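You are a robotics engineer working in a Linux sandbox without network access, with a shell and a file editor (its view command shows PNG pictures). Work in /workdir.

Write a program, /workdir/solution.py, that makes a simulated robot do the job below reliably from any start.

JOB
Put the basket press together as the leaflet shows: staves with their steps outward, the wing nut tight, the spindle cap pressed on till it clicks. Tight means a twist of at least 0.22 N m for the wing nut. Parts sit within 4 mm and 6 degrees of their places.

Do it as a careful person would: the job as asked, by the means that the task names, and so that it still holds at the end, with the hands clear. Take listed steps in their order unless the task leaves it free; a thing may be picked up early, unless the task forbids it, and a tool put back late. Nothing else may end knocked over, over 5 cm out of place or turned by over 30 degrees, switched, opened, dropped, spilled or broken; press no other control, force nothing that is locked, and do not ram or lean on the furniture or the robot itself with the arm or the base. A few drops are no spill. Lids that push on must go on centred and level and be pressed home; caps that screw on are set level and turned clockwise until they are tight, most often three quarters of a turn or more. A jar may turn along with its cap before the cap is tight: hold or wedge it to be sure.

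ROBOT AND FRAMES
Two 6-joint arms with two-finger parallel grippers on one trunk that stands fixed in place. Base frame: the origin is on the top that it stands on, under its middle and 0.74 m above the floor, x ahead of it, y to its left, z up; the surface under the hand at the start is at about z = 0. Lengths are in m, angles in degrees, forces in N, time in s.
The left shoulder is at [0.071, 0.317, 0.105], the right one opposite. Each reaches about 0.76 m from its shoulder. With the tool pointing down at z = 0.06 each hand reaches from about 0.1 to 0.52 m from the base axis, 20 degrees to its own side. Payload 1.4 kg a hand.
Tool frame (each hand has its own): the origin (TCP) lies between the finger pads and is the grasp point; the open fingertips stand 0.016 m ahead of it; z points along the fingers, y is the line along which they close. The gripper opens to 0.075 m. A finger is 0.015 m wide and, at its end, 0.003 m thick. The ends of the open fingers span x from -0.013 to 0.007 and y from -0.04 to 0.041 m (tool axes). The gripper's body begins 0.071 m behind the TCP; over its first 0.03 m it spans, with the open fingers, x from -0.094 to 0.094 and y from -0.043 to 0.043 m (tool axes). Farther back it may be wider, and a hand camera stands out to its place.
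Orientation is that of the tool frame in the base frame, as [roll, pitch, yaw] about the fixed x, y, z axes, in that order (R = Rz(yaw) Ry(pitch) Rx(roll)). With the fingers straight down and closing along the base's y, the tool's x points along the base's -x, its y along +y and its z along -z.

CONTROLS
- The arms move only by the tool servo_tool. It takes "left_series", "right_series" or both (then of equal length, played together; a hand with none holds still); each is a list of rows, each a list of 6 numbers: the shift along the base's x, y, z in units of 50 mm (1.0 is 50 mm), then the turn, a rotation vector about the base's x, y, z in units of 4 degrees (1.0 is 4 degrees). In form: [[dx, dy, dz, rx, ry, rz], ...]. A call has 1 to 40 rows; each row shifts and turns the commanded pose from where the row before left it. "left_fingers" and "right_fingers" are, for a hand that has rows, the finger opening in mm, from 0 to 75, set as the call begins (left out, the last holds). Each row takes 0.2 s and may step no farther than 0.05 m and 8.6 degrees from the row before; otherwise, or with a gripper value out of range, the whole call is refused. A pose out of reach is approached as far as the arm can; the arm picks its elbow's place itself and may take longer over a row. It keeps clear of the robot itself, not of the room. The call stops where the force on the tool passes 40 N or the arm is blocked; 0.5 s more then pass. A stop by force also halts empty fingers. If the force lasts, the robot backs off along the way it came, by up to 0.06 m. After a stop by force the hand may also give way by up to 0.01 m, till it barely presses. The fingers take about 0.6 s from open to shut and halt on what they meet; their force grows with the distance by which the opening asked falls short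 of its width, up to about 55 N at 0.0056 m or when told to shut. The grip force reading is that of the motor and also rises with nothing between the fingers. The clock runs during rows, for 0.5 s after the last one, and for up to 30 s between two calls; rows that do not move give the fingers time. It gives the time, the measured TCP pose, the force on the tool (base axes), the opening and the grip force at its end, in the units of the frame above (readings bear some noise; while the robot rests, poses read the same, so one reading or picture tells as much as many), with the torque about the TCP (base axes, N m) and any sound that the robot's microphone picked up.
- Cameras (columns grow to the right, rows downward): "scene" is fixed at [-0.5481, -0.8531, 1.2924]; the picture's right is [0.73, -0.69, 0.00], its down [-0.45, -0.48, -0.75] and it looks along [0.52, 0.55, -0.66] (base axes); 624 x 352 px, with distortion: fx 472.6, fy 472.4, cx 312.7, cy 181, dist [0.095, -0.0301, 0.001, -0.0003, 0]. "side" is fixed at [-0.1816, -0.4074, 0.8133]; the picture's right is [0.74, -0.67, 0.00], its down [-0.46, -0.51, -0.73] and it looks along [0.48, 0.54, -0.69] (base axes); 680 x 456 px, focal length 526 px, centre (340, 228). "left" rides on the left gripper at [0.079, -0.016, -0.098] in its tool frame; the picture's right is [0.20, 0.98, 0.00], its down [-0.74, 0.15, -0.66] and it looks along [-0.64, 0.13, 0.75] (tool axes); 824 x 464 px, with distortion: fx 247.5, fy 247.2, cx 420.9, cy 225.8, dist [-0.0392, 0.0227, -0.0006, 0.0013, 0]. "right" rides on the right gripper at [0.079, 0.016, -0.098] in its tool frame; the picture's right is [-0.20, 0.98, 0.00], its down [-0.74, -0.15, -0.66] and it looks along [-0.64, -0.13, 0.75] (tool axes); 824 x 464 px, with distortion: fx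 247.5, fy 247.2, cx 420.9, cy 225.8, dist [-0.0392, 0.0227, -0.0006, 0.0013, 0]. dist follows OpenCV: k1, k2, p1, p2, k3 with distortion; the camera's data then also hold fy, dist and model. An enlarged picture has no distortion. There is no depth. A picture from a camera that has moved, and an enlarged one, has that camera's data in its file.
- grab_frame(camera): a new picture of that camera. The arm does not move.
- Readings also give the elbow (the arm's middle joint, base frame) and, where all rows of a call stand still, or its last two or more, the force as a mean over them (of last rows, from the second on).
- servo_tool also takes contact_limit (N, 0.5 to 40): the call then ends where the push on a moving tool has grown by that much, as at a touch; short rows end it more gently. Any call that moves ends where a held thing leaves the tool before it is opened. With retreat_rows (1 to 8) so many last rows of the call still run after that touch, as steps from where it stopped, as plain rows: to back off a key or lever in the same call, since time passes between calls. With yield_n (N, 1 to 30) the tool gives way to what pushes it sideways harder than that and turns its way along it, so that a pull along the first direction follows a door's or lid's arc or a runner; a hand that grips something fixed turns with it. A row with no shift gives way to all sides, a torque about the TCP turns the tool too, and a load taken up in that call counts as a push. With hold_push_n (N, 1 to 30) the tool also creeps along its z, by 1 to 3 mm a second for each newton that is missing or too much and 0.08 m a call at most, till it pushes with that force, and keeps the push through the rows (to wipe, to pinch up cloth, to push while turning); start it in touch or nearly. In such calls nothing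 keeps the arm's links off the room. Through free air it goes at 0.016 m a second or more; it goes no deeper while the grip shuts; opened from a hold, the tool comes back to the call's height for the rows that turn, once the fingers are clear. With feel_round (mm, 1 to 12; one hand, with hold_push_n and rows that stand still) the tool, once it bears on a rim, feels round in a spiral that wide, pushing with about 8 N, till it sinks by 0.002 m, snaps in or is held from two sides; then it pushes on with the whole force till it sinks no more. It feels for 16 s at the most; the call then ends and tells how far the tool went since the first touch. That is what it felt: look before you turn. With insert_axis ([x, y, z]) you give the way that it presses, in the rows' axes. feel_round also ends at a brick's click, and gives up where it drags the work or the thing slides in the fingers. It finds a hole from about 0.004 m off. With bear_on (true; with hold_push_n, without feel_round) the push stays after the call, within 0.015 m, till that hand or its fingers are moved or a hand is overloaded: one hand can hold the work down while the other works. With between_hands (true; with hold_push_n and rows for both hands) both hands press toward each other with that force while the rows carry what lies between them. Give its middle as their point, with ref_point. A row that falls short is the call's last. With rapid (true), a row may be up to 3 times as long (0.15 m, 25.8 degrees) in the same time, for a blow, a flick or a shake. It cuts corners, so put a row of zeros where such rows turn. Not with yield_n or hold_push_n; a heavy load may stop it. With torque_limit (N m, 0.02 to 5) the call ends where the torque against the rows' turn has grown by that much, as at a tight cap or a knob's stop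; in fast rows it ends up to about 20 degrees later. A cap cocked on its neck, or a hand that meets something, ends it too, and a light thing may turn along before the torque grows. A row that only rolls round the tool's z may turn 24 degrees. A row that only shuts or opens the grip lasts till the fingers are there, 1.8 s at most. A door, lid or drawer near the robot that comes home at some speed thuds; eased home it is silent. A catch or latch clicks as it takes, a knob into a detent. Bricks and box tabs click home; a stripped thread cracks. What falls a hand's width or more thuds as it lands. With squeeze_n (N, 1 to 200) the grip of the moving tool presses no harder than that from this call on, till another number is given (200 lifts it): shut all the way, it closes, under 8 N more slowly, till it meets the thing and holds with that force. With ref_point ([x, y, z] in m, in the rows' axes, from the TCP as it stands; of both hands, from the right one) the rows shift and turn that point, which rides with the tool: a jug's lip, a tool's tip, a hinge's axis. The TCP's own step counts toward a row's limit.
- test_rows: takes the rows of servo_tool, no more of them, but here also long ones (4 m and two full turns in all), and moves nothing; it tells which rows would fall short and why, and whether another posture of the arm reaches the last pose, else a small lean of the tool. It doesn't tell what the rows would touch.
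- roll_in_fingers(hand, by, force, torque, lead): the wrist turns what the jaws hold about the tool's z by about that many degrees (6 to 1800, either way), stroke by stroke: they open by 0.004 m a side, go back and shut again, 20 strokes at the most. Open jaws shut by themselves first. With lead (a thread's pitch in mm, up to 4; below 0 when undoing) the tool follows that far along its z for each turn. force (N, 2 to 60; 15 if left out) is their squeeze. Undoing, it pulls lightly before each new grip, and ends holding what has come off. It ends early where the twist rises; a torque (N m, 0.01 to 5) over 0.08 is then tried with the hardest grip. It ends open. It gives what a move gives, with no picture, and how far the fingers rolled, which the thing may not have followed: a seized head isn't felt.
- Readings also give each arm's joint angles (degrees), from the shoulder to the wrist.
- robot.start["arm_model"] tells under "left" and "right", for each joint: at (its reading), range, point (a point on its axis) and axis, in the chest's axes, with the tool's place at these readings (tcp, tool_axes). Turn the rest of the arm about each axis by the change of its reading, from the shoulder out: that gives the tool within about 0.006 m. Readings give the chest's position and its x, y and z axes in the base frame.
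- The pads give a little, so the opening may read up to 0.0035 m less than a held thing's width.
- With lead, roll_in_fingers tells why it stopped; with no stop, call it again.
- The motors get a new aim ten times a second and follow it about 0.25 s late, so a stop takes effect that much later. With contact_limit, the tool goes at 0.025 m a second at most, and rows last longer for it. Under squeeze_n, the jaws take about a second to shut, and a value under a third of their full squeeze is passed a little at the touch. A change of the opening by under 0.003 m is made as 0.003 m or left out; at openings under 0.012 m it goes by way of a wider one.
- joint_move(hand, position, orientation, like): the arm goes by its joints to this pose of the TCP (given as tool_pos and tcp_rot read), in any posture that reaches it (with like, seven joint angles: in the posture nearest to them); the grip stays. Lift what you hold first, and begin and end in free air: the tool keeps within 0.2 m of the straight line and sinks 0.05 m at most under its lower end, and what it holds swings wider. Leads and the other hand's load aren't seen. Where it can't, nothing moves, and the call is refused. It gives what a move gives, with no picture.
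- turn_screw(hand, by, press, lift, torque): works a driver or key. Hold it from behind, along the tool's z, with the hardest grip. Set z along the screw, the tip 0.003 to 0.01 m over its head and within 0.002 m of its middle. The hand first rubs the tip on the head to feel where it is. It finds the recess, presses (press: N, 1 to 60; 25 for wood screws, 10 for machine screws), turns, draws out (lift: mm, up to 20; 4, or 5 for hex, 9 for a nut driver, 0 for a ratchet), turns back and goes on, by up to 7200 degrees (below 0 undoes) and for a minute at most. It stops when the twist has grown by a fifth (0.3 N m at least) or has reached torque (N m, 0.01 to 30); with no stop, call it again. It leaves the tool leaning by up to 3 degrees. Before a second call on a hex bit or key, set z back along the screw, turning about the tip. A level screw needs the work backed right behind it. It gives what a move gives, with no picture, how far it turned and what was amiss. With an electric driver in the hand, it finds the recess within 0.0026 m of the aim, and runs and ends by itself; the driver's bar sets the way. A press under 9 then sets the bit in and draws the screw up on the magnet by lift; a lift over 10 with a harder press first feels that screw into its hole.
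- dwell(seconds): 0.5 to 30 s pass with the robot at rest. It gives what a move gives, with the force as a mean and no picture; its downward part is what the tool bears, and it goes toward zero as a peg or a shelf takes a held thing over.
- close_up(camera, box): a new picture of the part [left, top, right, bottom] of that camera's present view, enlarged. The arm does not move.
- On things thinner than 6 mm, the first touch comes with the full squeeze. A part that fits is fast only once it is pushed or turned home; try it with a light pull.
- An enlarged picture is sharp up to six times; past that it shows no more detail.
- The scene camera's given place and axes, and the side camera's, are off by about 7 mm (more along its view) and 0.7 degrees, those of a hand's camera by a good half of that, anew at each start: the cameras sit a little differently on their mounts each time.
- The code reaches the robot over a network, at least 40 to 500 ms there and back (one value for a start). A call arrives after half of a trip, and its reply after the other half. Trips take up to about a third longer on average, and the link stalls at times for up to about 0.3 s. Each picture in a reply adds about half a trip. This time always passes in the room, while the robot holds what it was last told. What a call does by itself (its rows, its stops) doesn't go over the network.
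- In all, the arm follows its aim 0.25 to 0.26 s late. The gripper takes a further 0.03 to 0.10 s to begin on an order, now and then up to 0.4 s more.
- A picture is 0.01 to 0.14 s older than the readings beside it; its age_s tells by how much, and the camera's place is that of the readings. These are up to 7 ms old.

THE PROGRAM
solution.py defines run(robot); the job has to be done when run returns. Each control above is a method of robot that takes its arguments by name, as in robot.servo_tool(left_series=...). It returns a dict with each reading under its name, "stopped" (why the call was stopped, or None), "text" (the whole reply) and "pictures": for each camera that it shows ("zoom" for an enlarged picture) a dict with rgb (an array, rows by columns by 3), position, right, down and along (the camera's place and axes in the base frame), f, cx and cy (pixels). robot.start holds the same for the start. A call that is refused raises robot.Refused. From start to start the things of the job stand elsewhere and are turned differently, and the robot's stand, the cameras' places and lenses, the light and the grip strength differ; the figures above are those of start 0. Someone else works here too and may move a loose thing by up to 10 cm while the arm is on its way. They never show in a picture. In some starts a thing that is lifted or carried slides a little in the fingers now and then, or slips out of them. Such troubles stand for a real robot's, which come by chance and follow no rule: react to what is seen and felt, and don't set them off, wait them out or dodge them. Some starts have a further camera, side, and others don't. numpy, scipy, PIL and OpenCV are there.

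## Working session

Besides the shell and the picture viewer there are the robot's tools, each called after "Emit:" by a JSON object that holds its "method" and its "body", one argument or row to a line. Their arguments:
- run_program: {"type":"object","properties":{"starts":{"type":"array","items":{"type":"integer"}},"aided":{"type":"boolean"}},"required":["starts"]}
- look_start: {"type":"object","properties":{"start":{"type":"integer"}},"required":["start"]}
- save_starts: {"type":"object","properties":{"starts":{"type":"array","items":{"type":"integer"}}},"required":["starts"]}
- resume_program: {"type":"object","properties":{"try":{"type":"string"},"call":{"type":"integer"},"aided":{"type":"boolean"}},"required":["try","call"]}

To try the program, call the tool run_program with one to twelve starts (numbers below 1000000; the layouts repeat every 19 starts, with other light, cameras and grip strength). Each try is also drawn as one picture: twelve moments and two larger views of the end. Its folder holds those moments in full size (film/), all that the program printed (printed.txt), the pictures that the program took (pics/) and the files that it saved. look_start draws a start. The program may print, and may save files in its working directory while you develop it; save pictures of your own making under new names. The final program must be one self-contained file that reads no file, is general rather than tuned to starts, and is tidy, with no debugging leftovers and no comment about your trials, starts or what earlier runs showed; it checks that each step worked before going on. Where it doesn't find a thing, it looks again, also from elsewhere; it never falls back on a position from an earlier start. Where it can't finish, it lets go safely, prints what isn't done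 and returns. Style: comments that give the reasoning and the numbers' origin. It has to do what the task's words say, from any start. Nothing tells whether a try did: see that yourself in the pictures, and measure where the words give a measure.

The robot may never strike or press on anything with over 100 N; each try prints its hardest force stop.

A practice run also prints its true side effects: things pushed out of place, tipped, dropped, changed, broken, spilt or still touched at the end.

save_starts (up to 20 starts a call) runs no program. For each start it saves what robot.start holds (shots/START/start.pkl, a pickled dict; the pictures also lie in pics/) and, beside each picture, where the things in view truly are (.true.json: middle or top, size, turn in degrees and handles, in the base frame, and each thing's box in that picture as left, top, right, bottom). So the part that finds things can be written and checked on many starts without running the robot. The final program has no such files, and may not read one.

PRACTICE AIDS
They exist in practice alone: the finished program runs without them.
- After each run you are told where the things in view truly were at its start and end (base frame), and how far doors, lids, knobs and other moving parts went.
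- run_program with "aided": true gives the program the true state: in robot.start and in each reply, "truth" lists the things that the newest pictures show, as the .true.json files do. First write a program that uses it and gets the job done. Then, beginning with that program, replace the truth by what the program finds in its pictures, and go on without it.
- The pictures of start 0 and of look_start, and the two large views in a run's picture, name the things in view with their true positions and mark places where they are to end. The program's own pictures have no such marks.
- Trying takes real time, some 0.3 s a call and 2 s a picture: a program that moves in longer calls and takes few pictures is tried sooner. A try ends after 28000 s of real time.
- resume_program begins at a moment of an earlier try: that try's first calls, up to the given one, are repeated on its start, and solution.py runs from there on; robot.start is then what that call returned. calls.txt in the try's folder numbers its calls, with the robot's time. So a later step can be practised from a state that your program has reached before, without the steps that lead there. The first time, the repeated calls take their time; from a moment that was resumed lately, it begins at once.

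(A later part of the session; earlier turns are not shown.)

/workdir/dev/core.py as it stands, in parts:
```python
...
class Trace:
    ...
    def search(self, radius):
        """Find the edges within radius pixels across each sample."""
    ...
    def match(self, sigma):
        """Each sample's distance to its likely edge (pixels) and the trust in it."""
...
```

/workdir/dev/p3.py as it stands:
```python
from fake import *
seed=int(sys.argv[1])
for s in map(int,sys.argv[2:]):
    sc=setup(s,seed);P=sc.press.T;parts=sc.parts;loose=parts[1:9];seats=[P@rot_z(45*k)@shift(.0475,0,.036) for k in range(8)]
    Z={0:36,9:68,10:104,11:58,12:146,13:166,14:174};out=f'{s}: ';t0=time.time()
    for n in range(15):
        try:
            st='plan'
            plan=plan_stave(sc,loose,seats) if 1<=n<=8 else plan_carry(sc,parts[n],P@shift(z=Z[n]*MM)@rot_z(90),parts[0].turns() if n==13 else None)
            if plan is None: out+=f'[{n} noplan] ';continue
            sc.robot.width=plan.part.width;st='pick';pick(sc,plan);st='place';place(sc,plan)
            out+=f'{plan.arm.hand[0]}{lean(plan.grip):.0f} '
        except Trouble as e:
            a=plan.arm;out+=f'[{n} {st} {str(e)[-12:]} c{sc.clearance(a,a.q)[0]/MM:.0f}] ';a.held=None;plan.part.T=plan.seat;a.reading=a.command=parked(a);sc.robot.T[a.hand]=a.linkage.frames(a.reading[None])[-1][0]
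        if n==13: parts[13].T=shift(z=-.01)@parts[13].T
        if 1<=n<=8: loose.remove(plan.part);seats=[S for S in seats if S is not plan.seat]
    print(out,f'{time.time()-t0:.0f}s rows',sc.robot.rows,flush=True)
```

```bash
cd /workdir; cat src/f_plan.py src/g_handle.py src/h_fasten.py
```

```text
# ---------------------------------------------------------------------------
# Choosing an arm and a grip that serve both to pick a part up and to set it down.
# ---------------------------------------------------------------------------

def grips(leans, heights, at=0.0, azimuths=(0,)):
    """Tool poses in a part's frame, closing along its y with the pads' ends at these heights (mm).

    With a positive lean the tool points toward the part's +x and has its camera underneath.
    """
    found = []
    for lean in leans:
        T = rot_y(180 - lean)
        lowest = apply(T, np.array([(6, 0, 15), (-7.5, 0, 15)]) * MM)[:, 2].min()
        pad = apply(T, (0, 0, 8 * MM))
        found += [rot_z(azimuth) @ shift(at * MM * np.sign(lean) - pad[0], 0, height * MM - lowest) @ T
                  for height in heights for azimuth in azimuths]
    return found


class Part(Thing):
    """A loose part of the kit."""

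    def __init__(self, name, shape, period, width, grips, entry=SPINDLE_TOP, play=1.5):
        super().__init__(name, shape, None, period)
        self.width = width * MM     # between the pads
        self.grips = grips
        self.entry = entry * MM     # the height at which its foot first meets the press
        self.play = play * MM       # how far off it may be lined up there

    def turns(self):
        """The turns about its own axis that make no difference."""
        return np.array([rot_z(a) for a in np.arange(0, 360, self.period or 12)])


def kit():
    """The parts in the leaflet's order."""
    steep = (-45, -35, -25, -15, 0, 15, 25, 35, 45)
    return [
        Part("drain plate", plate_shape(38, 3, 12, 22), 0, 24, grips((-50, -46, -42, -38, -34, 45, 50, 54), (6, 10))),
        *(Part("stave", stave_shape(), 360, 8.6,
               grips((10, 15, 20, 25, 30), (76,), azimuths=(90, -90)), SOCKET_TOP, 1.0) for _ in range(8)),
        Part("wide hoop", hoop_shape(57.5, 60.3, 80.5), 180, 10, grips((-45, -35, 35, 40, 45, 50), (2,), -73)),
        Part("narrow hoop", hoop_shape(53, 55.8, 76.4), 180, 10, grips((-45, -35, 35, 40, 45, 50), (2,), -69)),
        Part("press plate", plate_shape(40, 9, 12.8, 88), 0, 25.6, grips((-55, -45, 35, 45, 55, 65), (64, 72))),
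        Part("thrust collar", ring_shape(17, 10, 6.7), 0, 34, grips(steep, (1.5,))),
        Part("wing nut", nut_shape(), 180, 25, grips(steep, (3,))),
        Part("spindle cap", cap_shape(), 0, 18, grips((15, 20, 25, 30), (7,)), play=0.5)]


# A carry that is more strained than this is not tried.
HOPELESS = 15


def strain(scene, arm, poses, heights, opening, skip):
    """How awkward it is to hold the tool at these heights over each pose: about 1 with room to
    spare, and without bound toward a joint's limit or a collision."""
    poses = np.array([shift(z=h) for h in heights]) @ np.reshape(poses, (-1, 1, 4, 4))
    q = arm.solve(poses)
    room = arm.room(q).reshape(poses.shape[:2])
    clear = np.zeros(room.shape)
    reached = (room > 1).all(1)
    if reached.any():
        clear[reached] = scene.clearance(arm, q.reshape(*room.shape, 6)[reached].reshape(-1, 6),
                                         opening, skip, True).reshape(-1, len(heights))
    return 4 / np.maximum(room - 1, 1e-3) + 3 / np.maximum(clear / MM - 0.5, 1e-3)


def pick_strain(scene, arm, part, poses, gone=()):
    return strain(scene, arm, poses, (0, 0.012), part.width + 0.014, [part, *gone]).max(1)


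def place_strain(scene, arm, part, poses, seat):
    """The same for going down to a seat, and how far above it the hand has to let go."""
    top = part.entry - seat[2, 3] + 0.008
    heights = np.linspace(0, top, 2 + int(top / 0.01))
    steps = strain(scene, arm, poses, heights, part.width + 0.006, [part])
    # A height costs the worst that is met on the way down to it, and the drop that is left.
    cost = np.maximum.accumulate(steps[:, ::-1], 1)[:, ::-1]
    cost[:, 1:] += np.where(heights < top - 0.08, 2 + heights / 0.02, np.inf)[1:]
    return cost.min(1), heights[cost.argmin(1)]


class Plan:
    """One carry: the arm, its grip on the part, and the part's poses at either end."""

    def __init__(self, strain, arm, part, grip, source, seat, drop):
        self.strain, self.arm, self.part, self.grip = strain, arm, part, grip
        self.source, self.seat, self.drop, self.width = source, seat, drop, part.width


def plan_carry(scene, part, seat, turns=None, arms=None):
    """The least strained way to take a part to its seat, which it may enter at any of these turns."""
    sources, seats = part.T @ part.turns(), seat @ (part.turns() if turns is None else turns)
    plans = []
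    for arm in arms or scene.arms:
        for grip in part.grips:
            picks = pick_strain(scene, arm, part, sources @ grip)
            if picks.min() < HOPELESS:
                places, drops = place_strain(scene, arm, part, seats @ grip, seat)
                i, j = picks.argmin(), places.argmin()
                plans.append(Plan(picks[i] + places[j], arm, part, grip, sources[i], seats[j], drops[j]))
    return min((plan for plan in plans if plan.strain < HOPELESS), key=lambda plan: plan.strain, default=None)


def plan_stave(scene, staves, seats):
    """The next stave to carry, such that each of the others still has a socket that suits it."""
    arm, holds = scene.left, np.array(staves[0].grips)
    now = np.array([pick_strain(scene, arm, stave, upright(stave.T) @ holds) for stave in staves])
    later = np.array([pick_strain(scene, arm, stave, upright(stave.T) @ holds, staves) for stave in staves])
    places = np.array([place_strain(scene, arm, staves[0], seat @ holds, seat)[0] for seat in seats])
    best = np.minimum((later[:, None] + places).min(2), 2 * HOPELESS)
    plans = []
    for i, j in zip(*linear_sum_assignment(best)):
        k = (now[i] + places[j]).argmin()
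        plan = Plan(now[i, k] + places[j, k], arm, staves[i], holds[k], upright(staves[i].T), seats[j], 0)
        if plan.strain < HOPELESS:
            plans.append((plan.strain - 0.9 * best[i, j], plan))
    return min(plans, key=lambda pair: pair[0])[1] if plans else None


# ---------------------------------------------------------------------------
# Picking up and setting down.
# ---------------------------------------------------------------------------

class Moved(Trouble):
    """A part is not where it was last seen."""


def nearest_turn(part, T, like):
    """Of the poses that look the same as T, the one whose heading is nearest to that of like."""
    angle = yaw_of(inverse(T) @ like)
    return T @ rot_z(angle - wrap(angle, part.period) if part.period else angle)


def slides(view, item, doubt, count=2):
    """The shifts across the line of sight at which an item's edges best meet the picture's."""
    T, camera = chain_pose(item.chain), chain_pose(view.chain)
    offsets = grid((-doubt, doubt), (-doubt, doubt), doubt / 8) @ camera[:3, :3].T
    maps = edge_maps(view, doubt / 10 / MM * view.scale(T[:3, 3]))
    scores = sweep(view, maps, item.shape, T, offsets.reshape(-1, 3))
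    return [offsets[i, j] for i, j in peaks(scores.reshape(offsets.shape[:2]), count, 3)]


def inspect(scene, arm, part, doubt=0.012):
    """Take a close look at a standing part and correct its pose. Tells whether it is there."""
    link = Link(part.T, (doubt / MM, doubt / MM, 1, 1.5, 1.5, 8 if part.period else 0.01))
    item = Item(part.shape, link)
    view = scene.view(arm, arm.picture(part.outline(), doubt + 3 * MM), None, [item], [part])
    offsets = grid((-doubt, doubt), (-doubt, doubt), MM)
    scores = sweep(view, edge_maps(view, 0.8 * view.scale(part.middle())), part.shape, part.T,
                   offsets.reshape(-1, 3)).reshape(offsets.shape[:2])
    starts = [part.T] + [shift(*offsets[i, j]) @ part.T for i, j in peaks(scores, 3, 3)]
    fit = best_fit([view], link, starts, (2, 1, 0.5, 0.25))
    if part.period == 180 and fit.score() < 0.47:
        # A round middle fits passably at any turn.
        link.weight[5, 5] = 1
        fit = best_turn(view, item, part.period)
    if fit.score() < 0.35:
        return False
    part.T = link.T
    return True


def take_hold(scene, plan):
    """Close the fingers on a standing part by the planned grip. Gives the tool's pose."""
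    arm, part = plan.arm, plan.part
    opening = plan.width + 0.016
    scene.park(scene.other(arm))
    if abs(arm.opening - opening) > 3 * MM:
        arm.grip(opening)
    way = scene.way_out(arm, plan.source @ plan.grip, 0.008)
    scene.travel(arm, arm.solve(way[-1])[0])
    if not inspect(scene, arm, part):
        raise Moved(f"the {part.name} is not where it was")
    goal = nearest_turn(part, upright(part.T), plan.source) @ plan.grip
    way = [goal @ inverse(way[0]) @ T for T in way[::-1]]
    arm.settle(way[0], 3 * MM, arm.line(way[0]))
    if arm.settle(goal, 1.2 * MM, way):
        raise Trouble(f"the hand met something beside the {part.name}")
    arm.grip(0)
    print("  gripped", part.name, round(arm.opening / MM, 1), show(gap(goal, arm.T)))
    # The pads give, so the opening reads up to 3.5 mm less than the width.
    if not -4 * MM < arm.opening - plan.width < 3 * MM:
        arm.grip(opening)
        arm.follow(way[::-1])
        raise Moved(f"the fingers did not close on the {part.name}")
    arm.held, part.T = (part, inverse(plan.grip)), None
    return goal


def pick(scene, plan):
    """Take the part and lift it clear."""
    way = scene.way_out(plan.arm, take_hold(scene, plan), 0.02)
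    plan.arm.settle(way[-1], 8 * MM, way)


def look_at_load(scene, arm, target):
    """Fit the held part and the press in one close-up.

    Gives the change that takes true poses to those that the arm's model needs hereabouts.
    """
    part, held = arm.held
    hand = Link(arm.T, (1.5, 1.5, 2, 0.6, 0.6, 0.4))
    load = Link(held, (3, 3, 3, 4, 4, 4 if part.period else 0.01))
    carried, press = Item(part.shape, Link(arm.T), load), Item(scene.press.shape, Link(scene.press.T), fitted=False)
    below = [apply(target, (x, y, -0.025)) for x in (-0.02, 0.02) for y in (-0.02, 0.02)]
    picture = arm.picture(np.vstack([part.outline(arm.T @ held), below]))
    view = scene.view(arm, picture, None, [carried, press], [scene.press])
    starts = [inverse(arm.T) @ shift(*d) @ arm.T @ held for d in slides(view, carried, 5 * MM)]
    first = best_fit([view], load, [held] + starts, (2, 1, 0.5, 0.25))
    carried.chain, carried.fitted, carried.margin, press.fitted = (hand, Link(load.T)), False, MM, True
    view = scene.view(arm, picture, hand, [carried, press], [scene.press])
    starts = [shift(*-d) @ arm.T for d in slides(view, press, 6 * MM)]
    second = best_fit([view], hand, [arm.T] + starts, (2, 1, 0.5, 0.25))
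    print("  look", round(first.score(), 2), round(second.score(), 2), "hand", show(hand.offset()), "load", show(load.offset()))
    arm.held = (part, load.T)
    return arm.T @ inverse(hand.T)


def line_up(scene, arm, target):
    """Hold the part at the target pose, looking and correcting in turn. Gives the tool's pose for it."""
    part = arm.held[0]
    for _ in range(4):
        change = look_at_load(scene, arm, target)
        now = inverse(change) @ arm.T @ arm.held[1]
        goal = change @ nearest_turn(part, target, now) @ inverse(arm.held[1])
        error = gap(now, nearest_turn(part, target, now))
        print("  error", show(error))
        if np.linalg.norm(error[:2]) < part.play and abs(error[2]) < 2 * MM and np.linalg.norm(error[3:]) < DEG:
            break
        way = scene.way_out(arm, goal)[::-1] if np.linalg.norm(error[:3]) > 0.012 else [goal]
        arm.settle(goal, 1.2 * MM, arm.line(way[0]) + way[1:])
    return goal


def feel(arm, T):
    """Circle about pose T with a part that is caught just above it. Tells whether it sank."""
    caught = arm.T[2, 3]
    for radius in (1.5 * MM, 2.5 * MM, 3.5 * MM):
        ring = [shift(radius * math.cos(a), radius * math.sin(a)) @ T for a in np.arange(13) * 30 * DEG]
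        arm.follow(ring + [T] * 3, np.r_[np.ones(15) * 1.2, 0])
        print("  feel", show(gap(T, arm.T)), arm.force)
        if caught - arm.T[2, 3] > 2.5 * MM:
            return True
    return False


def lower(arm, top, depth, push):
    """Go down from pose top, shaking so that nothing sticks. Tells how much of the depth is left."""
    done, usual_lag = 0.0, 0.0
    while done < depth + push + usual_lag - 0.5 * MM:
        # The command never gets far ahead, so a part that catches is pressed with a few newtons only.
        depths = np.minimum(done + np.minimum(np.arange(1, 8), 4) * 2 * MM, depth + push + usual_lag)
        if arm.follow([shift(z=-d) @ top for d in depths], np.r_[np.ones(6) * 1.2, 0]):
            break
        done, sunk = depths[-1], top[2, 3] - arm.T[2, 3]
        print("  down", round(done / MM, 1), show(gap(shift(z=-done) @ top, arm.T)), arm.force)
        if sunk > depth - 2.5 * MM:
            continue
        if done - sunk < usual_lag + 3 * MM:
            usual_lag = (usual_lag + done - sunk) / 2
            continue
        done = sunk + usual_lag + 5.5 * MM
        if not feel(arm, shift(z=-done) @ top):
            break
    return depth - top[2, 3] + arm.T[2, 3]


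def release(scene, arm, seat):
    """Let go, and look at the part on the way up. Tells how far it is from its seat, or None."""
    part = arm.held[0]
    arm.follow([arm.T] * 3, np.r_[1, 1, 0])
    arm.grip(arm.opening + 0.01)
    arm.held, part.T = None, seat
    way = scene.way_out(arm, arm.T, 0.016)
    arm.follow(way[:6], 1.0)
    found = inspect(scene, arm, part, 3 * MM)
    if way[6:]:
        arm.follow(way[6:])
    return gap(seat, part.T) if found else None


def insert(scene, plan):
    """Carry the part over its seat and lower it, starting afresh from just above wherever it catches."""
    arm, part = plan.arm, plan.part
    height = part.entry + 3 * MM - plan.seat[2, 3]
    way = scene.way_out(arm, shift(z=height) @ plan.seat @ inverse(arm.held[1]))
    scene.travel(arm, arm.solve(way[-1])[0])
    top, depth = None, height - plan.drop
    for _ in range(7):
        top = line_up(scene, arm, shift(z=height) @ plan.seat) if top is None else top
        left = lower(arm, top, depth, 0 if plan.drop else 4 * MM)
        print("  left", round(left / MM, 1))
        if left < 3 * MM:
            return
        # Once the part is on its way, what it sits on guides it better than the camera can.
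        entered = height - plan.drop - left > 0.012
        top = shift(z=6 * MM) @ arm.T if entered else top
        arm.follow(arm.line(top) + [top] * 3, 1.0)
        top, depth = (top, left + 6 * MM) if entered else (None, height - plan.drop)
    raise Trouble(f"the {part.name} does not go down to its seat")


def place(scene, plan):
    insert(scene, plan)
    error = release(scene, plan.arm, plan.seat)
    print("  placed", plan.part.name, None if error is None else show(error))


# ---------------------------------------------------------------------------
# The wing nut and the cap.
# ---------------------------------------------------------------------------

# The wrist cannot stand upright over the spindle, so the leaning hand circles it.
HEADINGS = np.arange(0, 360, 5)


def circling_strain(scene, arm, nut, grip, openings):
    """The strain of holding the nut by this grip, at each heading about the spindle."""
    poses = shift(*nut.T[:3, 3]) @ spins(2, HEADINGS * DEG) @ grip
    return np.max([strain(scene, arm, poses, (0,), opening, [nut])[:, 0] for opening in openings], axis=0)


def worst_ahead(costs, degrees):
    """For each heading, the worst cost met on turning clockwise so far."""
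    return np.max([np.roll(costs, k) for k in range(degrees // 5 + 1)], axis=0)


def wind(arm, nut, degrees, step, limit):
    """Turn the gripped nut clockwise in steps, until the twist passes the limit (N m).

    Gives the degrees turned and the twists that were read.
    """
    top, done, twists = shift(z=-1.5 * MM) @ arm.T, 0, []
    while done < degrees and not (twists and twists[-1] > limit):
        angles = np.minimum(done + step * np.array([0.5, 1, 1, 1]), degrees)
        if arm.follow([about(nut.T[:3, 3], -UP * a * DEG) @ top for a in angles], np.r_[1, 1, 1, 0]):
            raise Trouble("the hand was stopped while turning the wing nut")
        done = angles[-1]
        twists.append(arm.torque[2] + np.cross(arm.T[:3, 3] - nut.T[:3, 3], arm.force)[2])
    arm.follow([arm.T] * 3, np.r_[1, 1, 0])
    print("  wind", round(done), np.array(twists), round(arm.opening / MM, 1))
    return done, twists


def run_down(scene, nut):
    """Spin the nut down till it meets the collar, by quarter turns: by its hub and its wing tips in turn."""
    options = [(worst_ahead(circling_strain(scene, arm, nut, grip, (0.025, 0.075)), 110), arm, grip)
               for arm in scene.arms for grip in grips((35, 40, 45), (7,))]
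    costs, arm, grip = min(options, key=lambda option: option[0].min())
    if costs.min() > HOPELESS:
        raise Trouble("no hand can circle the wing nut")
    last = HEADINGS[costs.argmin()] - 105
    hold = lambda heading: shift(*nut.T[:3, 3]) @ rot_z(heading) @ grip
    next_heading = lambda: last + 12 + (yaw_of(nut.T) - last - 12) % 90
    scene.park(scene.other(arm))
    # Wide open, the fingers pass round the wings with 9 mm to spare.
    arm.grip(0.075)
    heading, idle = next_heading(), [0.08]
    way = scene.way_out(arm, hold(heading), 0.008)[::-1]
    scene.travel(arm, arm.solve(way[0])[0])
    arm.follow(way)
    # The thread is some 10 mm long with a pitch of 1.5 mm: 27 quarter turns.
    for _ in range(36):
        if not inspect(scene, arm, nut, 5 * MM):
            raise Trouble("the wing nut is not on the spindle")
        first = heading + wrap(yaw_of(nut.T) - heading, 90)
        first = first if abs(first - heading) < 8 else next_heading()
        arm.settle(hold(first), 1.5 * MM, [hold(h) for h in np.linspace(heading, first, 1 + int(abs(first - heading) / 5))])
        arm.grip(0)
        # Wing tips slip from the pads at some 0.5 N m, so this grip ends at the first resistance.
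        limit = np.median(idle) + 0.2
        turned, twists = wind(arm, nut, first - last, 10, limit)
        arm.grip(0.075)
        nut.T, idle = nut.T @ rot_z(-turned), idle + twists
        if twists[-1] > limit:
            break
        heading = next_heading()
        arm.follow([hold(h) for h in np.linspace(last, heading, 16)])
    inspect(scene, arm, nut, 5 * MM)
    arm.follow(scene.way_out(arm, arm.T, 0.008))
    return np.median(idle)


def tighten(scene, nut, idle):
    """Take the nut by its hub, where the wings catch on the fingers if it slips, and twist it.

    Tells whether it stood the twist.
    """
    plans = []
    for arm in scene.arms:
        for lean in (35, 45, 55):
            costs = circling_strain(scene, arm, nut, grips((lean,), (5,))[0], (0.025, 0.041))
            for source in upright(nut.T) @ nut.turns():
                for skew in (-20, -10, 0, 10, 20):
                    # The wings catch once the hand is 25 degrees ahead of the nut.
                    cost = worst_ahead(costs, 40 + skew)[round((yaw_of(source) + skew) / 5) % len(HEADINGS)]
                    grip = grips((lean,), (5,), azimuths=(skew,))[0]
                    plans.append((Plan(cost + abs(skew + 10) / 50, arm, nut, grip, source, source, 0), 38 + skew))
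    plan, degrees = min(plans, key=lambda pair: pair[0].strain)
    if plan.strain > HOPELESS:
        raise Trouble("no hand can take the wing nut by its hub")
    arm = plan.arm
    nut.T = take_hold(scene, plan) @ arm.held[1]
    # Well over the 0.22 N m that is asked for, since the twist is only reckoned from the motors.
    limit = idle + 0.55
    turned, twists = wind(arm, nut, degrees, 1.5, limit)
    release(scene, arm, nut.T @ rot_z(-min(turned, 5)))
    return twists[-1] > limit


def screw_nut(scene, nut):
    for _ in range(4):
        if tighten(scene, nut, run_down(scene, nut)):
            return
    raise Trouble("the wing nut does not get tight")


def press_home(arm):
    """Push the held part straight down, harder and harder. Tells whether it clicked."""
    q, lever = arm.q, (arm.T @ arm.held[1])[:3, 3] - arm.T[:3, 3]
    # Each joint leads by just what its spring needs, so that the hand neither tips nor strays.
    lead = arm.jacobian().T @ np.r_[-UP, np.cross(lever, -UP)] / STIFFNESS
    clicked, force = False, 0
    # Push fits take up to 25 N; the robot stops by itself at 40.
    while not clicked and force < 38 and arm.force[2] < 32:
        force += 3
        if arm.play([q + lead * force] * 4, np.r_[1, 1, 1, 0]):
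            break
        clicked = any(sound in arm.reply["text"] for sound in ("snap", "click"))
        print("  press", force, arm.force, clicked)
    arm.play(q + np.outer(np.linspace(force + 2, 0, 8), lead))
    return clicked
```

```bash
cd /workdir; cat dev/dbg.py dev/e15.py dev/fake.py dev/p4.py dev/e16.py
```

```text
# ===== dev harness =====
import pickle, time, os
np.set_printoptions(precision=2, suppress=True, linewidth=170)
def show(d): return np.r_[d[:3]/MM, d[3:]/DEG]
class Log:
    def __init__(s, robot, n=0):
        s.r=robot; s.start=robot.start; s.Refused=robot.Refused; s.n=n; s.t=0
    def __getattr__(s, name):
        if name.startswith('__'): raise AttributeError(name)
        def f(**k):
            r=getattr(s.r,name)(**k); s.n+=1; s.t=r.get('time_s',s.t); s.last=r
            if r.get('stopped'): print(f'  [{s.n}] stopped:',r['stopped'])
            for line in r['text'].split('\n'):
                if not line.startswith(('left_','right_','time_s','chest','left joints','right joints','stops so far','stopped in')) and name not in('grab_frame','close_up','test_rows') and line.strip() and 'truth' not in line: print(f'  [{s.n}] text:',line[:300])
            return r
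        return f
def draw(view, fit=None):
    im=view.picture['rgb'][:,:,::-1].copy()
    for t in view.traces():
        t.search(4); t.match(max(.8,.3*t.scale()))
        for u,s in zip(t.at,t.support): cv2.circle(im,tuple(int(x) for x in u*16),12,(0,255,0) if s>.2 else(255,0,255),-1,cv2.LINE_AA,4)
    return im
NO=[0]
def snap(view,label):
    im=draw(view); cv2.putText(im,label,(5,18),0,.55,(0,255,255),2); NO[0]+=1
    cv2.imwrite(f'v{LOG.n:04d}_{NO[0]:03d}.jpg',im,[cv2.IMWRITE_JPEG_QUALITY,88])
_best=best_fit
def best_fit(views,link,starts,widths,*items):
    f=_best(views,link,starts,widths,*items)
    for v in views: snap(v,f'{LOG.n} score {f.score(*items):.2f} seen {f.seen(*items):.0f}')
    return f
def truth(robot):
    th={}
    for t in robot.start['truth']: th.setdefault(t['name'],[]).append(t)
    return th
def _enc(o):
    return o
def save(scene,name):
    for a in scene.arms: a.reply=None
    import copyreg,io
    class P(pickle.Pickler):
        def persistent_id(s,o):
            if o is scene.robot: return 'robot'
            if isinstance(o,type) and globals().get(o.__name__) is o: return 'cls:'+o.__name__
    P(open(f'state_{name}_{LOG.n}.pkl','wb')).dump(scene);print('saved',name,LOG.n)
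def load(path,robot):
    class U(pickle.Unpickler):
        def persistent_load(s,k): return robot if k=='robot' else globals()[k[4:]]
    return U(open(path,'rb')).load()
def seed(scene,robot):
    th={}
    for t in robot.start['truth']: th[(t['name'],tuple(t['centre']))]=t
    W=scene.press.T@shift(-.35,-.15);print('gauge',W[:2,3]/MM,yaw_of(W))
    parts=scene.parts=kit();S=[t for t in th.values() if t['name']=='beech stave'];c=np.mean([t['centre'] for t in S],0)
    for p in parts:
        if p.name=='stave':
            t=S.pop();a=t['yaw']+90;p.T=W@shift(*t['centre'][:2],.006)@rot_z(a)@shift(-4.25*MM)
        else:
            t=[t for t in th.values() if t['name']==p.name][0];p.T=W@shift(*t['centre'][:2])@rot_z(t['yaw'])
    scene.rack=Thing('rack',rack_shape(),W@shift(*c[:2])@rot_z(a+90));scene.things+=parts+[scene.rack]
    scene.things.remove(scene.beyond);scene.floor=0
    wall=Shape();wall.prism(*([(0,y,0),(96,y,265),(190,y,0)] for y in(-350,300)));scene.things.append(Thing('leaflet',wall,shift(.55,.15)))
def lean(G): return -math.degrees(math.asin(np.clip(G[2,0],-1,1)))
def tell(p): print(f'[{LOG.n} {LOG.t:.0f}s] plan',p.part.name,p.arm.hand,'lean',round(lean(p.grip)),'strain',round(p.strain,1),'drop',round(p.drop/MM),'yaws',round(yaw_of(p.source)),round(yaw_of(p.seat)))
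def _tinit(s,*a):
    Exception.__init__(s,*a);print(f'  [{LOG.n}] TROUBLE',*a)
Trouble.__init__=_tinit
def steps(scene,first=0,last=99):
    P=scene.press.T;parts=scene.parts
    if not hasattr(scene,'loose'): scene.loose=parts[1:9];scene.seats=[P@rot_z(45*k)@shift(.0475,0,.036) for k in range(8)]
    Z={0:36,9:68,10:104,11:58,12:146}
    for n in range(first,min(last,13)):
        if 1<=n<=8:
            plan=plan_stave(scene,scene.loose,scene.seats)
            if plan is None: print('no plan');continue
            tell(plan);pick(scene,plan);place(scene,plan)
            scene.loose.remove(plan.part);scene.seats=[S for S in scene.seats if S is not plan.seat]
        else:
            plan=plan_carry(scene,parts[n],P@shift(z=Z[n]*MM)@rot_z(90))
            if plan is None: print('no plan');continue
            tell(plan);pick(scene,plan);place(scene,plan)
        save(scene,f's{n+1}')
def refresh(scene):
    for t in scene.things:
        if not isinstance(t,Part): t.__init__(t.name,press_shape() if t.name=='press' else t.shape,t.T,t.period)
    for p,n in zip(scene.parts,kit()):
        T=p.T;p.__dict__.update(n.__dict__);p.T=T
def resume(robot,path):
    global LOG
    LOG=robot=Log(robot,int(path.split('_')[-1][:-4]));scene=load('/workdir/runs/'+path,robot);refresh(scene);return scene
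import traceback
def watch(robot):
    """log things that jump"""
    old=Log.__getattr__;last={}
    def ga(s,name):
        f=old(s,name)
        def g(**k):
            r=f(**k)
            for t in r.get('truth',[]):
                if t['name']!='beech stave' and t['name'] not in HELD:
                    c=np.array(t['centre'])
                    if t['name'] in last and np.linalg.norm(c-last[t['name']])>.006: print(f'  [{s.n} {s.t:.0f}s] JUMP',t['name'],last[t['name']]*1000,c*1000,t['yaw'],t['tilt'])
                    last[t['name']]=c
            return r
        return g
    Log.__getattr__=ga
HELD=set()
def reseed(scene,robot):
    W=scene.press.T@shift(-.35,-.15);th={}
    for cam in('scene','side'):
        try:
            for t in robot.grab_frame(camera=cam)['truth']: th[(t['name'],tuple(t['centre']))]=t
        except robot.Refused: pass
    print('TRUTH',[(t['name'][-6:],t['centre'],t['yaw'],t['tilt']) for t in th.values()])
    S=[t for t in th.values() if t['name']=='beech stave' and t['centre'][2]<.06 and t['tilt']<8]
    for p in scene.parts:
        if p in scene.loose:
            p.T=None
            if S: t=S.pop();p.T=W@shift(*t['centre'][:2],.006)@rot_z(t['yaw']+90)@shift(-4.25*MM)
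        elif p.name!='stave' and p.name not in scene.done:
            t=[t for t in th.values() if t['name']==p.name and t['tilt']<8 and t['foot_top_z'][0]<.003]
            p.T=W@shift(*t[0]['centre'][:2])@rot_z(t[0]['yaw']) if t else None
    for t in th.values():
        if t['name']=='stave holder': scene.rack.T=W@shift(*t['centre'][:2])@rot_z(t['yaw'])
def bail(scene):
    for arm in scene.arms:
        try:
            arm.held=None;arm.grip(min(arm.opening+.012,.075));arm.follow(scene.way_out(arm,arm.T,.01));scene.park(arm)
        except Trouble: pass
def run(robot):
    global LOG
    watch(robot);LOG=robot=Log(robot)
    scene=Scene(robot);find_press(scene)
    for arm in scene.arms:
        R,S=map(np.array,zip(*arm.sightings));M=arm.frames(arm.true_angles(R))[-1]
        print(arm.hand,'rms',np.sqrt(np.mean([show(gap(a,b))**2 for a,b in zip(M,S)],0)),'err',arm.errors[:10]/DEG)
    seed(scene,robot)
    for arm in scene.arms: scene.park(arm)
    save(scene,'s0');P=scene.press.T;parts=scene.parts
    scene.loose=parts[1:9];scene.seats=[P@rot_z(45*k)@shift(.0475,0,.036) for k in range(8)];scene.done=set()
    Z={0:36,9:68,10:104,11:58,12:146,13:166.5,14:178.5};res=[]
    for n in range(15):
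        for attempt in range(2):
            try:
                if 1<=n<=8:
                    L=[p for p in scene.loose if p.T is not None];plan=plan_stave(scene,L,scene.seats) if L else None
                else: plan=None if parts[n].T is None else plan_carry(scene,parts[n],P@shift(z=Z[n]*MM)@rot_z(90),parts[0].turns() if n==13 else None)
                if plan is None: print('NO PLAN',n);res.append(f'noplan{n}');break
                tell(plan);top=take_hold(scene,plan);HELD.add(plan.part.name)
                way=scene.way_out(plan.arm,top,.02);plan.arm.settle(way[-1],8*MM,way)
                insert(scene,plan)
                if n==14: res.append(f'click {press_home(plan.arm)}')
                e=release(scene,plan.arm,plan.seat);print('  placed',None if e is None else show(e))
                if 1<=n<=8: scene.loose.remove(plan.part);scene.seats=[S for S in scene.seats if S is not plan.seat]
                scene.done.add(plan.part.name)
                if n==13: save(scene,'nuton');screw_nut(scene,plan.part);print('nut',show(gap(P,plan.part.T)))
                break
            except Exception as e:
                if not isinstance(e,Trouble): traceback.print_exc(file=__import__('sys').stdout)
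                res.append(f'{n}:{str(e)[-25:]}');save(scene,'fail');bail(scene);reseed(scene,robot)
        save(scene,f's{n+1}')
    bail(scene)
    print('\n'*700,res)
from lay import *
import core
class FakeRobot:
    class Refused(Exception): pass
    def __init__(s,sc):
        s.sc=sc;s.T={a.hand:a.linkage.frames(a.reading[None])[-1][0] for a in sc.arms};s.w={'left':.075,'right':.075};s.rows=0;s.width=0;s.worst=1
    def test_rows(s,**k): return {'text':'ok'}
    def servo_tool(s,**k):
        r={'stopped':None,'text':''}
        for h in s.T:
            for row in k.get(h+'_series',[]):
                assert np.linalg.norm(row[:3])<=1.0001 and np.linalg.norm(row[3:])*4<=8.6,row
                s.T[h]=moved(s.T[h],np.array(row)*([.05]*3+[4*DEG]*3));s.rows+=1
            if h+'_fingers' in k: s.w[h]=max(k[h+'_fingers']*MM,s.width-MM)
            r[h+'_tool_pos']=s.T[h][:3,3];r[h+'_tcp_rot']=Rotation.from_matrix(s.T[h][:3,:3]).as_euler('xyz',degrees=True)
            r[h+'_gripper_width']=s.w[h];r[h+'_force']=r[h+'_ft_torque']=[0,0,0]
        return r
def setup(s,seed=0):
    sc,parts=layout(s);rg=np.random.default_rng(seed*100+s)
    if seed:
        for a in sc.arms: a.errors[3:6]=rg.uniform(-5,5,3)*DEG;a.errors[6:10]=rg.uniform(0,3,4)*DEG
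    sc.parts=parts;sc.robot=FakeRobot(sc)
    for a in sc.arms: a.robot=sc.robot
    wall=Shape();wall.prism(*([(0,y,0),(96,y,265),(190,y,0)] for y in(-350,200)));sc.things.append(Thing('leaflet',wall,shift(.55,.15)))
    core.inspect=lambda *a,**k:True
    core.look_at_load=lambda *a,**k:np.eye(4)
    core.print=lambda *a,**k:None
    core.show=show
    return sc
from fake import *
_r=Scene.route
def route(s,arm,goal):
    try: return _r(s,arm,goal)
    except Trouble:
        ends=np.array([arm.q,goal]);print('FAIL',(ends/DEG).round(),s.clearance(arm,ends)/MM,arm.room(ends),arm.frames(ends)[-1][:,:3,3])
        for sc in(.1,.3):
            n=s.waypoints(arm,ends,sc,100);print(len(n),[sum((s.clearance(arm,np.linspace(e,x,20))>=min(.018,s.clearance(arm,e)[0]-.003)).all() for x in n) for e in ends])
        raise
Scene.route=route
exec(open('p3.py').read().split('\n',1)[1])
def run(robot):
    path=PATH
    scene=resume(robot,path);P=scene.press.T
    for a in scene.arms: a.command=a.command
    plan=plan_stave(scene,scene.loose,scene.seats);tell(plan);pick(scene,plan);arm=plan.arm;part=plan.part
    height=part.entry+3*MM-plan.seat[2,3]
    way=scene.way_out(arm,shift(z=height)@plan.seat@inverse(arm.held[1]));scene.travel(arm,arm.solve(way[-1])[0])
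    top=line_up(scene,arm,shift(z=height)@plan.seat)
    pic=arm.picture(part.outline(arm.T@arm.held[1]));print([(t['centre'],t['yaw'],t['tilt']) for t in LOG.last['truth'] if t['name']=='beech stave' and t['centre'][2]>.09])
    pickle.dump((pic,arm.T,arm.held[1],arm.mount,top,plan.seat,arm.opening),open('look.pkl','wb'))
    S=plan.seat[:3,:3]
    for t in(-4.5,-3,-1.5,0,1.5,3,4.5):
        out=f't {t:4.1f}: '
        for r in(-3,-1.5,0,1.5,3):
            T=shift(*S@[r*MM,t*MM,0])@top;arm.settle(T,1*MM,arm.line(T))
            e0=S.T@gap(top@arm.held[1],arm.T@arm.held[1])[:3]/MM
            d=np.minimum(np.arange(1,8),4)*2*MM;arm.follow([shift(z=-x)@T for x in d],np.r_[np.ones(6)*1.2,0])
            e=S.T@gap(top@arm.held[1],arm.T@arm.held[1])[:3]/MM
            out+=f'({e0[0]:4.1f} {e0[1]:4.1f}>{e[0]:4.1f} {e[1]:4.1f} z{-e[2]:3.1f}) '
            arm.follow(arm.line(shift(z=MM)@T,2*MM)+[shift(z=MM)@T]*2,1.0)
        print(out)
    print(' '*2500,'.')
```

```bash
cd /workdir/runs; python3 - <<'E'
import re,glob
for s in [1,2,3,4,5,6,7,8,9,10,14,17]:
    L=open(f'028_start{s}/printed.txt').read().split('\n')
    cur=None;first=True;out=[]
    for l in L:
        m=re.match(r'\[(\d+) (\d+)s\] plan (.*?) (left|right) lean (\S+)',l)
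        if m: cur=(m.group(1),m.group(3),m.group(5));k=0
        m=re.search(r'look (\S+) (\S+) hand .* load \[(.*)\]',l)
        if m:
            v=[float(x) for x in m.group(3).split()];k+=1
            if max(map(abs,v[:3]))>3.5 and k<4: out.append(f'   {cur} look{k} sc{m.group(1)} {v}')
        if 'left the tool' in l and 'stopped:' in l or 'thud' in l: out.append(f'   {cur} {l[:100]}')
    print(s);print('\n'.join(out[:14]))
E
grep -h -m3 -A3 'fall short' 028_start*/printed.txt | head -5; grep -h "robot's body" 028_start*/printed.txt | head -3 | cut -c1-400
```

```text
1

2

3
   ('258', 'stave', '30') look1 sc0.53 [-0.32, -2.2, -3.79, 0.15, 0.35, -0.42]
4

5

6
   ('324', 'stave', '30') look2 sc0.71 [0.16, -5.38, 0.29, -3.7, -0.14, -0.11]
   ('324', 'stave', '30') look3 sc0.42 [0.08, -4.54, 8.1, 1.02, 1.11, -3.29]
   ('364', 'stave', '25') look2 sc0.7 [0.08, -4.62, 0.34, -3.15, -0.06, -0.15]
   ('364', 'stave', '25')   [488] stopped: stopped in row 13 (left hand): the held thing left the tool; the commanded pose is 
   ('496', 'wide hoop', '45')   [504] stopped: stopped in row 10 (right hand): the held thing left the tool; the commanded pose is
   ('496', 'wide hoop', '45') look1 sc0.51 [-9.91, -0.05, 2.36, 0.44, 3.22, -1.68]
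   ('496', 'wide hoop', '45') look2 sc0.55 [-5.98, -1.67, -2.77, -0.43, 1.75, 0.88]
   ('496', 'wide hoop', '45') look3 sc0.58 [-2.11, -2.61, -5.24, -0.3, 1.73, -3.29]
   ('864', 'wing nut', '25')   [874] stopped: stopped in row 14 (left hand): the held thing left the tool; the commanded pose is 
   ('864', 'wing nut', '25')   [874] text: heard: thud
7
   ('82', 'drain plate', '-38') look1 sc0.71 [0.45, 0.8, -6.39, 1.13, -0.01, 0.0]
   ('281', 'stave', '30') look3 sc0.7 [-0.48, 4.84, -0.24, 2.97, 0.26, -0.1]
   ('318', 'stave', '30')   [331] text: heard: thud
   ('403', 'wide hoop', '40') look1 sc0.77 [3.08, -0.34, -4.92, -0.24, 2.92, -0.07]
   ('452', 'narrow hoop', '35') look1 sc0.29 [8.03, -0.57, 2.62, 0.84, -2.38, -1.27]
   ('452', 'narrow hoop', '35') look2 sc0.29 [-3.96, 2.92, 0.56, 0.63, 0.79, 3.86]
   ('452', 'narrow hoop', '35') look3 sc0.33 [-1.01, -4.87, 1.3, -2.47, -0.94, 3.77]
   ('544', 'press plate', '55') look1 sc0.61 [0.83, 0.77, -10.52, 0.04, 0.15, -0.0]
8

9

10
   ('79', 'drain plate', '-34') look1 sc0.74 [3.58, 0.56, 0.74, 0.36, -0.35, -0.0]
   ('540', 'press plate', '55') look1 sc0.69 [9.27, 0.9, -1.1, 0.16, -0.35, -0.0]
   ('584', 'thrust collar', '-35') look1 sc0.71 [1.54, 0.49, -3.59, -0.04, -0.48, 0.0]
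14
   ('194', 'stave', '30') look2 sc0.58 [0.48, 6.24, 0.8, 3.61, -0.39, 0.28]
   ('194', 'stave', '30') look3 sc0.38 [3.47, 5.87, 5.66, -1.78, -3.06, -0.39]
17
   ('142', 'drain plate', '50')   [153] stopped: stopped in row 6 (left hand): the held thing left the tool; the commanded pose is n
  [415] text: right hand out of reach, approached as far as the arm can: row 3 (row 3: the arm would meet the robot's body; short by 0.004 m and 1.0 degrees)
  [429] text: right hand out of reach, approached as far as the arm can: row 3 (row 3: the arm would meet the robot's body; short by 0.004 m and 1.0 degrees)
  [566] text: right hand out of reach, approached as far as the arm can: row 7 (row 7: the arm would meet the robot's body; short by 0.007 m and 1.0 degrees)
```

```bash
cd /workdir/runs; grep -n -A28 'plan drain' 028_start17/printed.txt | cut -c1-220 | head -50; echo ------; grep -n -A14 '^\[496 ' 028_start6/printed.txt | cut -c1-260; echo -----; grep -n -A14 '^\[864 ' 028_start6/printed.txt | cut -c1-260; sed -n '150,154p' 028_start17/calls.txt | cut -c1-300; sed -n '501,505p;871,875p' 028_start6/calls.txt | cut -c1-200
```

```text
7:[142 221s] plan drain plate left lean 50 strain 5.1 drop 38 yaws -58 18
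8-  gripped drain plate 22.3 [ 0.45 -0.66 -0.73  0.05 -0.15  0.08]
9-  [153] stopped: stopped in row 6 (left hand): the held thing left the tool; the commanded pose is now the measured one
10-  [153] TROUBLE the left arm was stopped on its way: stopped in row 6 (left hand): the held thing left the tool; the commanded pose is now the measured one
11-saved fail 153
12-TRUTH [(' plate', [0.31, -0.215, 0.011], -100.0, 0), (' stave', [0.313, 0.491, 0.053], 108.0, 1), (' stave', [0.333, 0.432, 0.053], 108.0, 1), (' stave', [0.352, 0.373, 0.053], 108.0, 1), (' stave', [0.371, 0.314, 0.0
13:[161 260s] plan drain plate left lean -34 strain 4.1 drop 10 yaws 56 -150
14-  gripped drain plate 23.2 [ 0.16 -0.15 -2.57 -0.21  0.21  0.11]
15-  look 0.74 0.58 hand [-0.01 -1.64  1.22 -0.11 -0.57 -0.16] load [2.72 0.39 2.18 0.35 0.35 0.  ]
16-  error [  4.76   5.15 -29.54   0.17  -0.19  -0.  ]
17-  look 0.77 0.58 hand [-0.97 -0.    0.64  0.03 -0.25  0.26] load [-0.01  0.02  0.01  0.11  0.03 -0.  ]
18-  error [-0.35  1.39  0.71 -0.81  0.09 -0.  ]
19-  down 8.0 [ 0.5   0.21 -0.22 -0.03 -0.    0.09] [-0.3 -0.1 -1.9]
20-  down 16.0 [ 0.07  0.27 -0.03  0.01  0.12  0.05] [ 0.  -0.6 -1.4]
21-  down 24.0 [ 0.1  -0.05  0.05 -0.03  0.    0.09] [-0.6  0.5 -0.2]
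22-  down 32.0 [ 0.16  0.42 -0.04  0.05  0.03  0.05] [ 0.5  0.6 -1.6]
23-  down 40.0 [-0.08  0.38  0.16  0.05  0.03  0.05] [ 0.6  0.3 -1.5]
24-  down 48.0 [-0.24  0.76  0.95 -0.11 -0.03  0.14] [ 0.3  0.3 -1.2]
25-  down 56.0 [-0.32  0.32  1.74 -0.23 -0.18  0.23] [-0.4  0.3 -0.3]
26-  down 64.0 [-0.46  0.61  1.55 -0.38 -0.25  0.12] [-0.2 -0.5 -1.6]
27-  down 72.0 [-0.49  0.27  0.76 -0.23 -0.19  0.03] [-0.3  0.  -1.2]
28-  down 80.0 [-0.05  0.63  1.77 -0.31 -0.22  0.27] [ 0.  -0.2 -1.1]
29-  down 88.0 [-0.19  0.5   2.29 -0.38 -0.25  0.12] [-0.6  0.1 -0.5]
30-  down 96.0 [-0.15  0.27  2.7  -0.42 -0.38  0.06] [ 0.8  0.2 -1.5]
31-  down 104.0 [-0.18  0.52  2.83 -0.27 -0.31  0.08] [ 0.3  0.4 -1.4]
32-  down 112.0 [-0.11  0.    0.84 -0.43 -0.38  0.06] [-0.9  0.7 -1.1]
33-  down 120.0 [ 0.12  0.06  2.46 -0.55 -0.54  0.15] [ 0.1  0.2 -0.9]
34-  down 128.0 [ 0.06  0.21  3.09 -0.47 -0.72  0.16] [ 0.  -0.1 -0.6]
35-  down 136.0 [ 0.54  0.36  3.61 -0.63 -0.57  0.3 ] [ 0.2  0.1 -0.8]
36-  down 144.0 [ 0.12  0.51  2.95 -0.48 -0.51  0.21] [-0.2 -0.1 -1.3]
37-  down 150.5 [-0.04  0.14  4.06 -0.56 -0.54  0.25] [-0.2  0.3 -1.3]
38-  left 1.0
39-  placed [-0.02 -1.54  1.42 -0.07 -0.38  0.  ]
40-saved s1 206
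41-[206 364s] plan stave left lean 30 strain 0.7 drop 0 yaws -162 90
------
309:[496 1273s] plan wide hoop right lean 45 strain 0.9 drop 0 yaws 91 90
310-  gripped wide hoop 11.6 [ 0.11  0.    0.12 -0.12  0.13 -0.13]
311-  [504] stopped: stopped in row 10 (right hand): the held thing left the tool; the commanded pose is now the measured one
312-  look 0.51 0.58 hand [ 0.57 -0.72 -1.    0.29  0.12 -0.03] load [-9.91 -0.05  2.36  0.44  3.22 -1.68]
313-  error [-2.1  13.08 -6.14  2.87  0.2   1.82]
314-  look 0.55 0.55 hand [ 0.48  0.23 -0.97 -0.03  0.1  -0.01] load [-5.98 -1.67 -2.77 -0.43  1.75  0.88]
315-  error [-0.59  6.27  3.21  1.7   0.28 -1.15]
316-  look 0.58 0.5 hand [ 0.53  0.19 -1.13  0.08  0.14 -0.06] load [-2.11 -2.61 -5.24 -0.3   1.73 -3.29]
317-  error [-2.52  3.81  3.36  1.74  0.55  3.52]
318-  look 0.53 0.44 hand [ 0.42  0.48 -0.94  0.03  0.12 -0.07] load [-2.71 -0.36 -5.01 -0.42  1.47  2.22]
319-  error [-0.1   3.6   6.02  1.53  0.3  -2.51]
320-  down 8.0 [-0.1   0.24 -1.88 -0.09  0.11  0.3 ] [-0.5 -1.3 -0.2]
321-  down 16.0 [ 0.93  0.52  0.1   0.09 -0.09  0.16] [0.4 0.8 0.7]
322-  down 24.0 [ 0.78  0.99  1.27  0.07 -0.2   0.1 ] [-1.  -0.9 -0.7]
323-  down 32.0 [ 0.63  0.85  1.07  0.17 -0.21  0.2 ] [-0.3 -0.5  0.2]
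-----
593:[864 2208s] plan wing nut left lean 25 strain 1.1 drop 0 yaws 63 -30
594-  gripped wing nut 23.6 [ 0.88 -0.33  0.67  0.01 -0.1   0.11]
595-  [874] stopped: stopped in row 14 (left hand): the held thing left the tool; the commanded pose is now the measured one
596-  [874] text: heard: thud
597-  [874] TROUBLE the left arm was stopped on its way: stopped in row 14 (left hand): the held thing left the tool; the commanded pose is now the measured one
598-saved fail 874
599-TRUTH [(' stave', [0.35, 0.201, 0.084], 0.0, 2), (' stave', [0.387, 0.187, 0.083], -45.0, 1), (' stave', [0.403, 0.15, 0.083], -90.0, 1), (' stave', [0.285, -0.047, 0.007], -3.0, 96), (' stave', [0.314, 0.114, 0.084], 135.0, 1), (' stave', [0.299, 0.15, 0.
600-NO PLAN 13
601-saved s14 882
602-[882 2242s] plan spindle cap left lean 30 strain 1.0 drop 0 yaws 115 -30
603-  gripped spindle cap 16.5 [-0.34  0.03 -0.44 -0.01  0.19  0.16]
604-  look 0.72 0.24 hand [ 2.19 -4.51  3.12  0.93  1.01 -0.2 ] load [-0.36  0.44  0.78 -0.19 -0.34 -0.  ]
605-  error [  4.33   0.79 -15.92   0.74  -1.67  -0.  ]
606-  look 0.73 0.23 hand [ 2.15  0.6   0.87  0.35  1.21 -0.07] load [ 0.07 -0.   -0.11 -0.01  0.3   0.  ]
607-  error [-2.26 -5.18 -1.81 -0.66 -0.18  0.  ]
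150 243.8 s servo_tool
151 247.0 s servo_tool
152 247.5 s test_rows
153 249.2 s servo_tool
154 250.9 s servo_tool
501 1284.4 s servo_tool
502 1289.0 s servo_tool
503 1290.7 s servo_tool
504 1293.2 s servo_tool
505 1293.7 s test_rows
871 2224.4 s servo_tool
872 2229.5 s servo_tool
873 2229.8 s test_rows
874 2233.0 s servo_tool
875 2234.8 s servo_tool
```

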